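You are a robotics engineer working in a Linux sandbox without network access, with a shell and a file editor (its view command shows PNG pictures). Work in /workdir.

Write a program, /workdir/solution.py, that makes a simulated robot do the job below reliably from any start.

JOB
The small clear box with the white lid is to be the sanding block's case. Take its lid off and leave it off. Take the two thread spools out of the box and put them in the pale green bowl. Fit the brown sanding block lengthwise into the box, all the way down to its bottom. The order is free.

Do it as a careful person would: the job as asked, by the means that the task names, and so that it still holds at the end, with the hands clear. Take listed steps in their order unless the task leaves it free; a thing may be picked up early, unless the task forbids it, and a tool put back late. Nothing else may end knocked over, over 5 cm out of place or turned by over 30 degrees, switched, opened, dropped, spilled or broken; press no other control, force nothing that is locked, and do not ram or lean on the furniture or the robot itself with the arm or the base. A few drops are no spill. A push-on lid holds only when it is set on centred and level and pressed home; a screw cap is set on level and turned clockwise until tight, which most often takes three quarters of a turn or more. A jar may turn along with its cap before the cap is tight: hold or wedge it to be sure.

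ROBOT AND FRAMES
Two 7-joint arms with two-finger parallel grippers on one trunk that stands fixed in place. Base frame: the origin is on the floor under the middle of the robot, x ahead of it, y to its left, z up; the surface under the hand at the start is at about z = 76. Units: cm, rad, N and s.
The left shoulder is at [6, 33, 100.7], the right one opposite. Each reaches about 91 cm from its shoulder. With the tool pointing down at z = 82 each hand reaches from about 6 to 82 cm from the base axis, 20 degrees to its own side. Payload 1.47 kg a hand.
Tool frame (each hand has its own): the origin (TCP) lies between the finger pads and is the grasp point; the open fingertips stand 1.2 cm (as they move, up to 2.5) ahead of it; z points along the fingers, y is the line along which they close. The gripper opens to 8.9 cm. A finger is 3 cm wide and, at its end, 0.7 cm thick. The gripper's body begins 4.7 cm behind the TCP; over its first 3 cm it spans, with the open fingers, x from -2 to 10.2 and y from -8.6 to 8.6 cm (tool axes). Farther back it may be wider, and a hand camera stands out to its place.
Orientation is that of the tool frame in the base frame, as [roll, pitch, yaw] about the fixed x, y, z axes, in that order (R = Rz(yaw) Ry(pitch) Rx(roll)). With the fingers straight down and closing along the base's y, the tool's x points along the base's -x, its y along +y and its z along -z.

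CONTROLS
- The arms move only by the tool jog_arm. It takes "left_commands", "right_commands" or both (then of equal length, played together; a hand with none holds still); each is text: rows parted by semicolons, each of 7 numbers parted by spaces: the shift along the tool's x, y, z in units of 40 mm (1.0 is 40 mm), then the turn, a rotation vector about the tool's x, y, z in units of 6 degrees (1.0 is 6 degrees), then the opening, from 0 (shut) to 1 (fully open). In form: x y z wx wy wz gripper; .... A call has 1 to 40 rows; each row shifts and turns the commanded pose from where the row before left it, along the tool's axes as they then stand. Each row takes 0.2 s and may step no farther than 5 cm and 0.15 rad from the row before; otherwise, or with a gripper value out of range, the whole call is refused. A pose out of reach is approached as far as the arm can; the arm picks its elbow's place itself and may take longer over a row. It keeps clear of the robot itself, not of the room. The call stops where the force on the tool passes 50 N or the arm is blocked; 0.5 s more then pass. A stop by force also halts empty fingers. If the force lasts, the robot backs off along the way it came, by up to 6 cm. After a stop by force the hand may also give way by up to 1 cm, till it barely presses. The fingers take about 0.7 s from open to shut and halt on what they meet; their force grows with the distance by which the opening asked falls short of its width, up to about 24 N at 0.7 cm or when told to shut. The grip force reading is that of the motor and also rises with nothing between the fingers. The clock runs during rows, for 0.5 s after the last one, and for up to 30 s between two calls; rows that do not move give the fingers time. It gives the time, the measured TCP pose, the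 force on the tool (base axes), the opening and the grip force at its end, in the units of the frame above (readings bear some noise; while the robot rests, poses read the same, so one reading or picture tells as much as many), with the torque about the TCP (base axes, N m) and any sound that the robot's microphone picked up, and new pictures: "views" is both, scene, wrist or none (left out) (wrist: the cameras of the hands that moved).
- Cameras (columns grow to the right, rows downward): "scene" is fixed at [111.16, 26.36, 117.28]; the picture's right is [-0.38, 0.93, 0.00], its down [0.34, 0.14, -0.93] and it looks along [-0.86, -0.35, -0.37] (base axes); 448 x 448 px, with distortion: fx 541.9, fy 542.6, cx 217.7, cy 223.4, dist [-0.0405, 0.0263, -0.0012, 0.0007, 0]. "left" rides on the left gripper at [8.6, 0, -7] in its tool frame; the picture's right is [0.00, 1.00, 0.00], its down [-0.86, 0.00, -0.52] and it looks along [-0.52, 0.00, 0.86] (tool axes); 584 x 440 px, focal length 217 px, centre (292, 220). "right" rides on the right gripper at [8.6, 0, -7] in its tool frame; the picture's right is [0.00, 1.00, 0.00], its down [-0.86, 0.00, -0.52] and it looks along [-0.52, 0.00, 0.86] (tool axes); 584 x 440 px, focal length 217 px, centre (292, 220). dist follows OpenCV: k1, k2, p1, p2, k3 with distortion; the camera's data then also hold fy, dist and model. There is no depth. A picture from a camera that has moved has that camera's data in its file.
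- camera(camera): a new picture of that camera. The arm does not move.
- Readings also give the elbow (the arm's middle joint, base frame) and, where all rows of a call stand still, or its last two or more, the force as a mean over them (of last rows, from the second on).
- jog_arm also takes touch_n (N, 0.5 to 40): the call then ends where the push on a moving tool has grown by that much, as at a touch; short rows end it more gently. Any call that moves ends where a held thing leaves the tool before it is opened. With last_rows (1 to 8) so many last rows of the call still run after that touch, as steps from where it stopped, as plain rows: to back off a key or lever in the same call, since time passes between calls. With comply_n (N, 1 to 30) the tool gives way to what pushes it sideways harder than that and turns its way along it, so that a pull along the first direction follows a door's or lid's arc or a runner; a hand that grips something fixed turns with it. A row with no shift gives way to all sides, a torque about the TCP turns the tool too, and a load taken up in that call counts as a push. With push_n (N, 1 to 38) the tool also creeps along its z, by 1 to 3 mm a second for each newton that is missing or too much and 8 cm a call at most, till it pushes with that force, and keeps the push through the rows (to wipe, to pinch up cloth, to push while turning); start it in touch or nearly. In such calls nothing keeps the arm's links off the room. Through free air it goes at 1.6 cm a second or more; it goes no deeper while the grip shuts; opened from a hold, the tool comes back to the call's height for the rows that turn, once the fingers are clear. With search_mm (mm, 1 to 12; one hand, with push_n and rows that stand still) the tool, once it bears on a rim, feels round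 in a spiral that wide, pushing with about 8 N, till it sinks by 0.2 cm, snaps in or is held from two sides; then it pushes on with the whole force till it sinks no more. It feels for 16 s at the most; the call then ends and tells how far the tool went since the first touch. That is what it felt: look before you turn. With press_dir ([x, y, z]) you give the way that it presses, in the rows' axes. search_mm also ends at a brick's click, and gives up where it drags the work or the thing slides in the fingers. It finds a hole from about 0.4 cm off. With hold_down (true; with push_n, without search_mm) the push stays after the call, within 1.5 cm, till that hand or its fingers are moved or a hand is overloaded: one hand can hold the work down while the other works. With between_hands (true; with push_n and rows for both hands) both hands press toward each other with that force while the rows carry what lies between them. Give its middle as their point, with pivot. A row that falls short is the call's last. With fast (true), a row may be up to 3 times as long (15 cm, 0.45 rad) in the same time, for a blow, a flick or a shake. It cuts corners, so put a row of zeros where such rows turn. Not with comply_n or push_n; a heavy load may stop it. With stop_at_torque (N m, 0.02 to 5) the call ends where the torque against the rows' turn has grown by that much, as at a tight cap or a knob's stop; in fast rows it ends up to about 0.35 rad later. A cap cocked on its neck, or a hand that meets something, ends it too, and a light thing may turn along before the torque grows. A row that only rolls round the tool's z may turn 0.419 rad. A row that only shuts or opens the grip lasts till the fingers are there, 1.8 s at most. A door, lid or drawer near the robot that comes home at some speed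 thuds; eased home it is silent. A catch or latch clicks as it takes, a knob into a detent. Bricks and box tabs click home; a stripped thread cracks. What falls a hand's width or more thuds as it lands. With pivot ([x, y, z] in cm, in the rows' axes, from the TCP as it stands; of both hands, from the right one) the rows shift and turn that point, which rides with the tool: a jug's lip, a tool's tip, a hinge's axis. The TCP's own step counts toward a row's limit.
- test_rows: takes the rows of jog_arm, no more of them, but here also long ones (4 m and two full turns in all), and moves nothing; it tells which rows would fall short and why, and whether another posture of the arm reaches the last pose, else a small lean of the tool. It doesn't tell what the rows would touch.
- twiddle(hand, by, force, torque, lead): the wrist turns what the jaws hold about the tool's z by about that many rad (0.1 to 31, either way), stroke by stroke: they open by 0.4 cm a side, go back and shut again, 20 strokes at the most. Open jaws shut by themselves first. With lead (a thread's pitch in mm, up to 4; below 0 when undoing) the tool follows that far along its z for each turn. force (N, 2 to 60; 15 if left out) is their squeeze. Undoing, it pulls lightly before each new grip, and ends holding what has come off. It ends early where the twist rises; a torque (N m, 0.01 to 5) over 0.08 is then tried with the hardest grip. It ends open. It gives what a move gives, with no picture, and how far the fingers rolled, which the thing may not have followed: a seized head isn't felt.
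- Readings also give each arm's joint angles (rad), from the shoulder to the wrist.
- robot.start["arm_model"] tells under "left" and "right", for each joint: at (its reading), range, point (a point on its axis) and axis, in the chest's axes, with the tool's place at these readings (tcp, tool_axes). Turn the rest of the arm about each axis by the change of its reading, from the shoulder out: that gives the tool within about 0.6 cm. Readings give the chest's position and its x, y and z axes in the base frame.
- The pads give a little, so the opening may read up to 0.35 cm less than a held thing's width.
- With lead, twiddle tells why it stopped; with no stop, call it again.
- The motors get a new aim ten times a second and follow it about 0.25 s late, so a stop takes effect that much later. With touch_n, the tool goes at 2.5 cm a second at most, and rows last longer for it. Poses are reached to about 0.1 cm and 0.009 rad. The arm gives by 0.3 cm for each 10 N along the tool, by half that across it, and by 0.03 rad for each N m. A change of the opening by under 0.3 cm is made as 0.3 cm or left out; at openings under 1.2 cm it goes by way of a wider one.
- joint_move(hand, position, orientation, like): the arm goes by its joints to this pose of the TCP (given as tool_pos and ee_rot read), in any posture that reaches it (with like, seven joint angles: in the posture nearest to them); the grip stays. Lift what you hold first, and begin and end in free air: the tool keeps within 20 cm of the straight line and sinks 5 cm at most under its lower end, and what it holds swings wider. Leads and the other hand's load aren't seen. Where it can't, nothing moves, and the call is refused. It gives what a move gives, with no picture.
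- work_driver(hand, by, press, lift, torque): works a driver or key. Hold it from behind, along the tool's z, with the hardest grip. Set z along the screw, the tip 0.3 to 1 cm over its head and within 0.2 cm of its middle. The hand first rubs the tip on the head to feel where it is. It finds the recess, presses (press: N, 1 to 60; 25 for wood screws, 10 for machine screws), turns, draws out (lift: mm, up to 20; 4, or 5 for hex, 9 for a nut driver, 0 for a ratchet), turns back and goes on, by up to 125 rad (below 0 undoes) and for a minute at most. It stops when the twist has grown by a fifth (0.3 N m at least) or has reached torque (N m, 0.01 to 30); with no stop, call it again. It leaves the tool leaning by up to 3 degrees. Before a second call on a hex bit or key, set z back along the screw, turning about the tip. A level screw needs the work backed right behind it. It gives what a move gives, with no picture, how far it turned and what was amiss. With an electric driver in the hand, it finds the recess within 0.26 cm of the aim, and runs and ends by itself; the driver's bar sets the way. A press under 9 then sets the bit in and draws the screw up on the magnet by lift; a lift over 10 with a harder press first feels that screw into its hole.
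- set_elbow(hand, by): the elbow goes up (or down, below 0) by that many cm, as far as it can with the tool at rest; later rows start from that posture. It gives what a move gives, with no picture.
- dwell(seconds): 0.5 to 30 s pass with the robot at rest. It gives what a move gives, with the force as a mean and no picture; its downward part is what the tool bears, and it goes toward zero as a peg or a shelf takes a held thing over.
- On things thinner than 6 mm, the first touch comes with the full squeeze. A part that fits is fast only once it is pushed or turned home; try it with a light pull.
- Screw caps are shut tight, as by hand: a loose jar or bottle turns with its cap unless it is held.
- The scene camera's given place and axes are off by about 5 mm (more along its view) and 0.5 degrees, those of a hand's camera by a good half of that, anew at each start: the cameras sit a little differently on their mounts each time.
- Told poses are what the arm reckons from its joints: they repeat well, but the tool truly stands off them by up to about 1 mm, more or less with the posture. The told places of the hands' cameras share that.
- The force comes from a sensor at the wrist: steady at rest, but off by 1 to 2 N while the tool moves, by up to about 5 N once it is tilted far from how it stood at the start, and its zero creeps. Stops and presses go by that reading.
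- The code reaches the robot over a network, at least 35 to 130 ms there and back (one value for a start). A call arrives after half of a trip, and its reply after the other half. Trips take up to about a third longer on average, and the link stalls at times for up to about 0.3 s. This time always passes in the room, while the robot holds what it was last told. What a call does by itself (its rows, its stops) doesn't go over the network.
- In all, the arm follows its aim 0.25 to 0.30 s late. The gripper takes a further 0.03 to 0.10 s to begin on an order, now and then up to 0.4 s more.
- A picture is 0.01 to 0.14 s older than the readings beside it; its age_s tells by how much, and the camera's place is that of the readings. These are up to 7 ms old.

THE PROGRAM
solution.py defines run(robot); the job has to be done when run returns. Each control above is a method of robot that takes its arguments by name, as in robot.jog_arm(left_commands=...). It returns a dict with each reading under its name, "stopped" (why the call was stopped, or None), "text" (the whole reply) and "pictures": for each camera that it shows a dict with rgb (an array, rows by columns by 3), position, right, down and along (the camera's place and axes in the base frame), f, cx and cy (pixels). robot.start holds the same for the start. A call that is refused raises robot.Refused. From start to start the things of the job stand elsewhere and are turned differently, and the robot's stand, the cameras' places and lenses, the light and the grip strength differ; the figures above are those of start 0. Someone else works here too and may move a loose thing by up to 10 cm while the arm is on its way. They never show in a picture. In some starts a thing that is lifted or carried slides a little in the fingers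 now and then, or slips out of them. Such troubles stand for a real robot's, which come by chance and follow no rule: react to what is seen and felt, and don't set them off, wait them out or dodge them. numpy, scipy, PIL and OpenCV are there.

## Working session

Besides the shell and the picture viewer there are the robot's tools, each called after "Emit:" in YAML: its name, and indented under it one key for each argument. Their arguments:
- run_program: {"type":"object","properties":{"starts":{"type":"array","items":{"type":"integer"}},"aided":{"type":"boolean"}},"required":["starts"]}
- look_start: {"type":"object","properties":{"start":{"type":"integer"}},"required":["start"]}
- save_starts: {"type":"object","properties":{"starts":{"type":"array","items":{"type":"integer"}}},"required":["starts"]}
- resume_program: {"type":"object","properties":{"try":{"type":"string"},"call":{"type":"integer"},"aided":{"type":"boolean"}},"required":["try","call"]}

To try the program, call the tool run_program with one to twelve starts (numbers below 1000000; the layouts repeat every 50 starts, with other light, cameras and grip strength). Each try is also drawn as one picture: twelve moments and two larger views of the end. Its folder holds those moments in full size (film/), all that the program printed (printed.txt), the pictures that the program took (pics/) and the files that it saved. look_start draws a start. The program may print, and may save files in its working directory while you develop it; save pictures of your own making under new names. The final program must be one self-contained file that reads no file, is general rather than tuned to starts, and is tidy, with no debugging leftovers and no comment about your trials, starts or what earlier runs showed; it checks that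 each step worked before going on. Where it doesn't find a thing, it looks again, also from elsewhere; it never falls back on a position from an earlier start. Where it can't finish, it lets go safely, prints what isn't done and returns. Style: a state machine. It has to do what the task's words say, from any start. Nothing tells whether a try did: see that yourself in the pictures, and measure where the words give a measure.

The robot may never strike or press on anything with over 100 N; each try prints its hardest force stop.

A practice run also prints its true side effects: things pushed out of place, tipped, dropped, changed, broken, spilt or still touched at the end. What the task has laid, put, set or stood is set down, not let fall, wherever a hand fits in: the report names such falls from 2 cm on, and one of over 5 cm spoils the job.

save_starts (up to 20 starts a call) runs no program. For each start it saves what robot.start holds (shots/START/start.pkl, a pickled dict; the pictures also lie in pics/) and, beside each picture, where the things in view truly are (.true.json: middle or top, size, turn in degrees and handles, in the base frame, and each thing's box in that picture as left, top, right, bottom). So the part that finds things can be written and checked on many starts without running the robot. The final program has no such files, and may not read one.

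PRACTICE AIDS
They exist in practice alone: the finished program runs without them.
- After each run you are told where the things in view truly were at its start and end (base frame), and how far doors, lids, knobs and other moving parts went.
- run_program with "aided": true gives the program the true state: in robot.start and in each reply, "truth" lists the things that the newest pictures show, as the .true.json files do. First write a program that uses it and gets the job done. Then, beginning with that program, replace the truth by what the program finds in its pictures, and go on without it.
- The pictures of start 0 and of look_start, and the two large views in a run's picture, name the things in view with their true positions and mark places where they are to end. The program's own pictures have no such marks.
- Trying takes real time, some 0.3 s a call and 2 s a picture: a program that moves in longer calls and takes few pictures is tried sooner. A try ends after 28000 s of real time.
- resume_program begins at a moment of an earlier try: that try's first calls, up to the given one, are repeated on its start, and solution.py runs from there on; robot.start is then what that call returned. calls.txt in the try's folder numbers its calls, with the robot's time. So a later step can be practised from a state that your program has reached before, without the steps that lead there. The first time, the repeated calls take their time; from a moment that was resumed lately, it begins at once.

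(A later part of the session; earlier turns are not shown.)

Emit:
run_program:
  starts: [0,2,23,28]
  aided: true

```text
start 0: the program ran to its end; ended at 241 s after 137 calls; force stops 0; side effects: none; picture: runs/015_start0/film.png
truly, at the start (base frame, cm): notions box middle [58.0, -10.0, 79.0], turned 0.0 degrees; bead bowl middle [50.2, 15.9, 78.6], turned 18.0 degrees; thread spool middle [61.0, -10.0, 78.5], turned -90.0 degrees; sanding block middle [63.9, 9.4, 77.5], turned 77.0 degrees; lid middle [58.0, -10.0, 81.9], turned 0.0 degrees; spring clamp middle [69.3, 25.5, 76.5], turned -75.0 degrees; fifth clamp jaw middle [70.5, 26.1, 76.5], turned to -0.0 degrees (shut 0.0, open 34.0); glue stick middle [77.3, -29.9, 77.4], slid to 0.0 (shut 0.0, open 6.0); spring clamp middle [71.3, 32.0, 76.5], turned -24.0 degrees; fourth clamp jaw middle [71.5, 33.3, 76.5], turned to -0.0 degrees (shut 0.0, open 34.0)
truly, at the end (base frame, cm): notions box middle [58.1, -10.1, 79.0], turned -1.0 degrees; thread spool middle [48.6, 16.4, 78.5], turned -102.0 degrees; bead bowl middle [50.2, 15.9, 78.6], turned 18.0 degrees; thread spool middle [51.8, 15.4, 78.5], turned -102.0 degrees; sanding block middle [58.2, -10.1, 78.6], turned -1.0 degrees; lid middle [58.1, -30.0, 77.8], turned 0.0 degrees
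truly, parts that move: fifth clamp jaw turns from 0 (shut) to 34 (open) degrees: -0 at the start, -0 to -0 on the way, -0 at the end; glue stick slides from 0 (shut) to 60 (open) mm: 0 at the start, 0 to 0 on the way, 0 at the end; fourth clamp jaw turns from 0 (shut) to 34 (open) degrees: -0 at the start, -0 to -0 on the way, -0 at the end; first clamp jaw turns from 0 (shut) to 34 (open) degrees: -0 at the start, -0 to -0 on the way, -0 at the end; second clamp jaw turns from 0 (shut) to 34 (open) degrees: -0 at the start, -0 to -0 on the way, -0 at the end; glue gun trigger turns from 0 (shut) to 17 (open) degrees: -0 at the start, -0 to -0 on the way, -0 at the end; third clamp jaw turns from 0 (shut) to 34 (open) degrees: -0 at the start, -0 to -0 on the way, -0 at the end
PUT_SPOOL: the right hand lost what it held
   at look 15 clock 121.8
TOPS {1: array([[ 1.85, -0.1 ,  3.93],
       [ 4.75, -0.09,  4.7 ]]), -1: array([[-4.68, -0.04,  4.66],
       [-1.68, -0.02,  4.66]])}
Done: the lid off the box; both spools in the bowl; the block down in the box
looks 32 cpu 2

start 2: the program ran to its end; ended at 213 s after 120 calls; force stops 0; side effects: none; picture: runs/015_start2/film.png
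truly, at the start (base frame, cm): notions box middle [63.0, -10.0, 79.0], turned 0.0 degrees; thread spool middle [60.0, -10.0, 78.5], turned -90.0 degrees; bead bowl middle [53.9, 5.8, 78.6], turned 153.0 degrees; thread spool middle [66.0, -10.0, 78.5], turned -90.0 degrees; sanding block middle [61.3, 27.4, 77.5], turned -22.0 degrees; lid middle [63.0, -10.0, 81.9], turned 0.0 degrees
truly, at the end (base frame, cm): notions box middle [63.4, -10.3, 79.0], turned 0.0 degrees; thread spool middle [52.7, 4.7, 78.5], turned -51.0 degrees; bead bowl middle [53.9, 5.8, 78.6], turned 153.0 degrees; thread spool middle [55.1, 6.8, 78.5], turned -51.0 degrees; sanding block middle [63.3, -10.3, 78.6], turned 0.0 degrees; lid middle [62.1, -29.4, 77.8], turned 0.0 degrees; first clamp jaw middle [75.4, 49.1, 76.5], turned to -0.0 degrees (shut 0.0, open 34.0); spring clamp middle [76.0, 47.8, 76.5], turned 10.0 degrees
truly, parts that move: first clamp jaw turns from 0 (shut) to 34 (open) degrees: -0 at the start, -0 to -0 on the way, -0 at the end; glue stick slides from 0 (shut) to 60 (open) mm: 0 at the start, 0 to 0 on the way, 0 at the end; fifth clamp jaw turns from 0 (shut) to 34 (open) degrees: -0 at the start, -0 to -0 on the way, -0 at the end; fourth clamp jaw turns from 0 (shut) to 34 (open) degrees: -0 at the start, -0 to -0 on the way, -0 at the end; third clamp jaw turns from 0 (shut) to 34 (open) degrees: -0 at the start, -0 to -0 on the way, -0 at the end; second clamp jaw turns from 0 (shut) to 34 (open) degrees: -0 at the start, -0 to -0 on the way, -0 at the end
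TOPS {-1: array([[-4.69, -0.09,  3.48],
       [-1.79, -0.1 ,  4.26]]), 1: array([[ 2.04, -0.07,  4.31],
       [ 4.62, -0.06,  5.83]])}
Done: the lid off the box; both spools in the bowl; the block down in the box
looks 27 cpu 1

start 23: the program ran to its end; ended at 259 s after 144 calls; force stops 0; side effects: none; picture: runs/015_start23/film.png
truly, at the start (base frame, cm): notions box middle [63.0, -10.0, 79.0], turned 0.0 degrees; thread spool middle [60.0, -10.0, 78.5], turned -90.0 degrees; bead bowl middle [52.2, 5.1, 78.6], turned -157.0 degrees; thread spool middle [66.0, -10.0, 78.5], turned -90.0 degrees; sanding block middle [76.8, 2.0, 77.5], turned -95.0 degrees; lid middle [63.0, -10.0, 81.9], turned 0.0 degrees; spring clamp middle [74.3, 25.5, 76.5], turned -75.0 degrees; fifth clamp jaw middle [75.5, 26.1, 76.5], turned to -0.0 degrees (shut 0.0, open 34.0)
truly, at the end (base frame, cm): notions box middle [63.2, -9.9, 79.0], turned 0.0 degrees; thread spool middle [51.0, 4.1, 78.5], turned -60.0 degrees; bead bowl middle [52.2, 5.1, 78.6], turned -157.0 degrees; thread spool middle [53.5, 6.2, 78.5], turned 31.0 degrees; sanding block middle [63.2, -9.9, 78.6], turned 180.0 degrees; lid middle [62.0, -27.8, 77.8], turned 0.0 degrees; first clamp jaw middle [75.4, 49.1, 76.5], turned to -0.0 degrees (shut 0.0, open 34.0); spring clamp middle [76.0, 47.8, 76.5], turned 10.0 degrees
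truly, parts that move: fifth clamp jaw turns from 0 (shut) to 34 (open) degrees: -0 at the start, -0 to -0 on the way, -0 at the end; first clamp jaw turns from 0 (shut) to 34 (open) degrees: -0 at the start, -0 to -0 on the way, -0 at the end; glue stick slides from 0 (shut) to 60 (open) mm: 0 at the start, 0 to 0 on the way, 0 at the end; glue gun switch slides from 0 (shut) to 6 (open) mm: -0 at the start, -0 to -0 on the way, -0 at the end; glue gun trigger turns from 0 (shut) to 17 (open) degrees: -0 at the start, -0 to -0 on the way, -0 at the end; fourth clamp jaw turns from 0 (shut) to 34 (open) degrees: -0 at the start, -0 to -0 on the way, -0 at the end; third clamp jaw turns from 0 (shut) to 34 (open) degrees: -0 at the start, -0 to -0 on the way, -0 at the end; second clamp jaw turns from 0 (shut) to 34 (open) degrees: -0 at the start, -0 to -0 on the way, -0 at the end
aside block planned
SET_ASIDE: there is no free place for the block
   at look 22 clock 151.8
TOPS {1: array([[1.79, 0.19, 3.91],
       [4.79, 0.19, 3.91]]), -1: array([[-4.64,  0.08,  4.64],
       [-1.64,  0.08,  4.64]])}
Done: the lid off the box; both spools in the bowl; the block down in the box
looks 34 cpu 2

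start 28: the program ran to its end; ended at 208 s after 119 calls; force stops 0; side effects: none; picture: runs/015_start28/film.png
truly, at the start (base frame, cm): notions box middle [68.0, -20.0, 79.0], turned 0.0 degrees; thread spool middle [65.0, -20.0, 78.5], turned -90.0 degrees; bead bowl middle [67.8, 15.3, 78.6], turned 23.0 degrees; thread spool middle [71.0, -20.0, 78.5], turned -90.0 degrees; sanding block middle [79.0, -4.4, 77.5], turned 25.0 degrees; lid middle [68.0, -20.0, 81.9], turned 0.0 degrees; spring clamp middle [79.3, 15.5, 76.5], turned -75.0 degrees
truly, at the end (base frame, cm): notions box middle [68.3, -20.0, 79.0], turned 0.0 degrees; thread spool middle [66.9, 14.7, 78.5], turned -52.0 degrees; bead bowl middle [67.8, 15.3, 78.6], turned 23.0 degrees; thread spool middle [69.0, 16.5, 78.8], turned -55.0 degrees; sanding block middle [68.4, -20.0, 78.6], turned 0.0 degrees; lid middle [68.1, -39.9, 77.8], turned 0.0 degrees
truly, parts that move: glue stick slides from 0 (shut) to 60 (open) mm: 0 at the start, 0 to 0 on the way, 0 at the end; fifth clamp jaw turns from 0 (shut) to 34 (open) degrees: -0 at the start, -0 to -0 on the way, -0 at the end; fourth clamp jaw turns from 0 (shut) to 34 (open) degrees: -0 at the start, -0 to -0 on the way, -0 at the end; third clamp jaw turns from 0 (shut) to 34 (open) degrees: -0 at the start, -0 to -0 on the way, -0 at the end; second clamp jaw turns from 0 (shut) to 34 (open) degrees: -0 at the start, -0 to -0 on the way, -0 at the end; first clamp jaw turns from 0 (shut) to 34 (open) degrees: -0 at the start, -0 to -0 on the way, -0 at the end
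TOPS {1: array([[ 1.68, -0.06,  3.84],
       [ 4.68, -0.07,  3.84]]), -1: array([[-4.62,  0.03,  4.56],
       [-1.62,  0.02,  4.56]])}
Done: the lid off the box; both spools in the bowl; the block down in the box
looks 27 cpu 1
```

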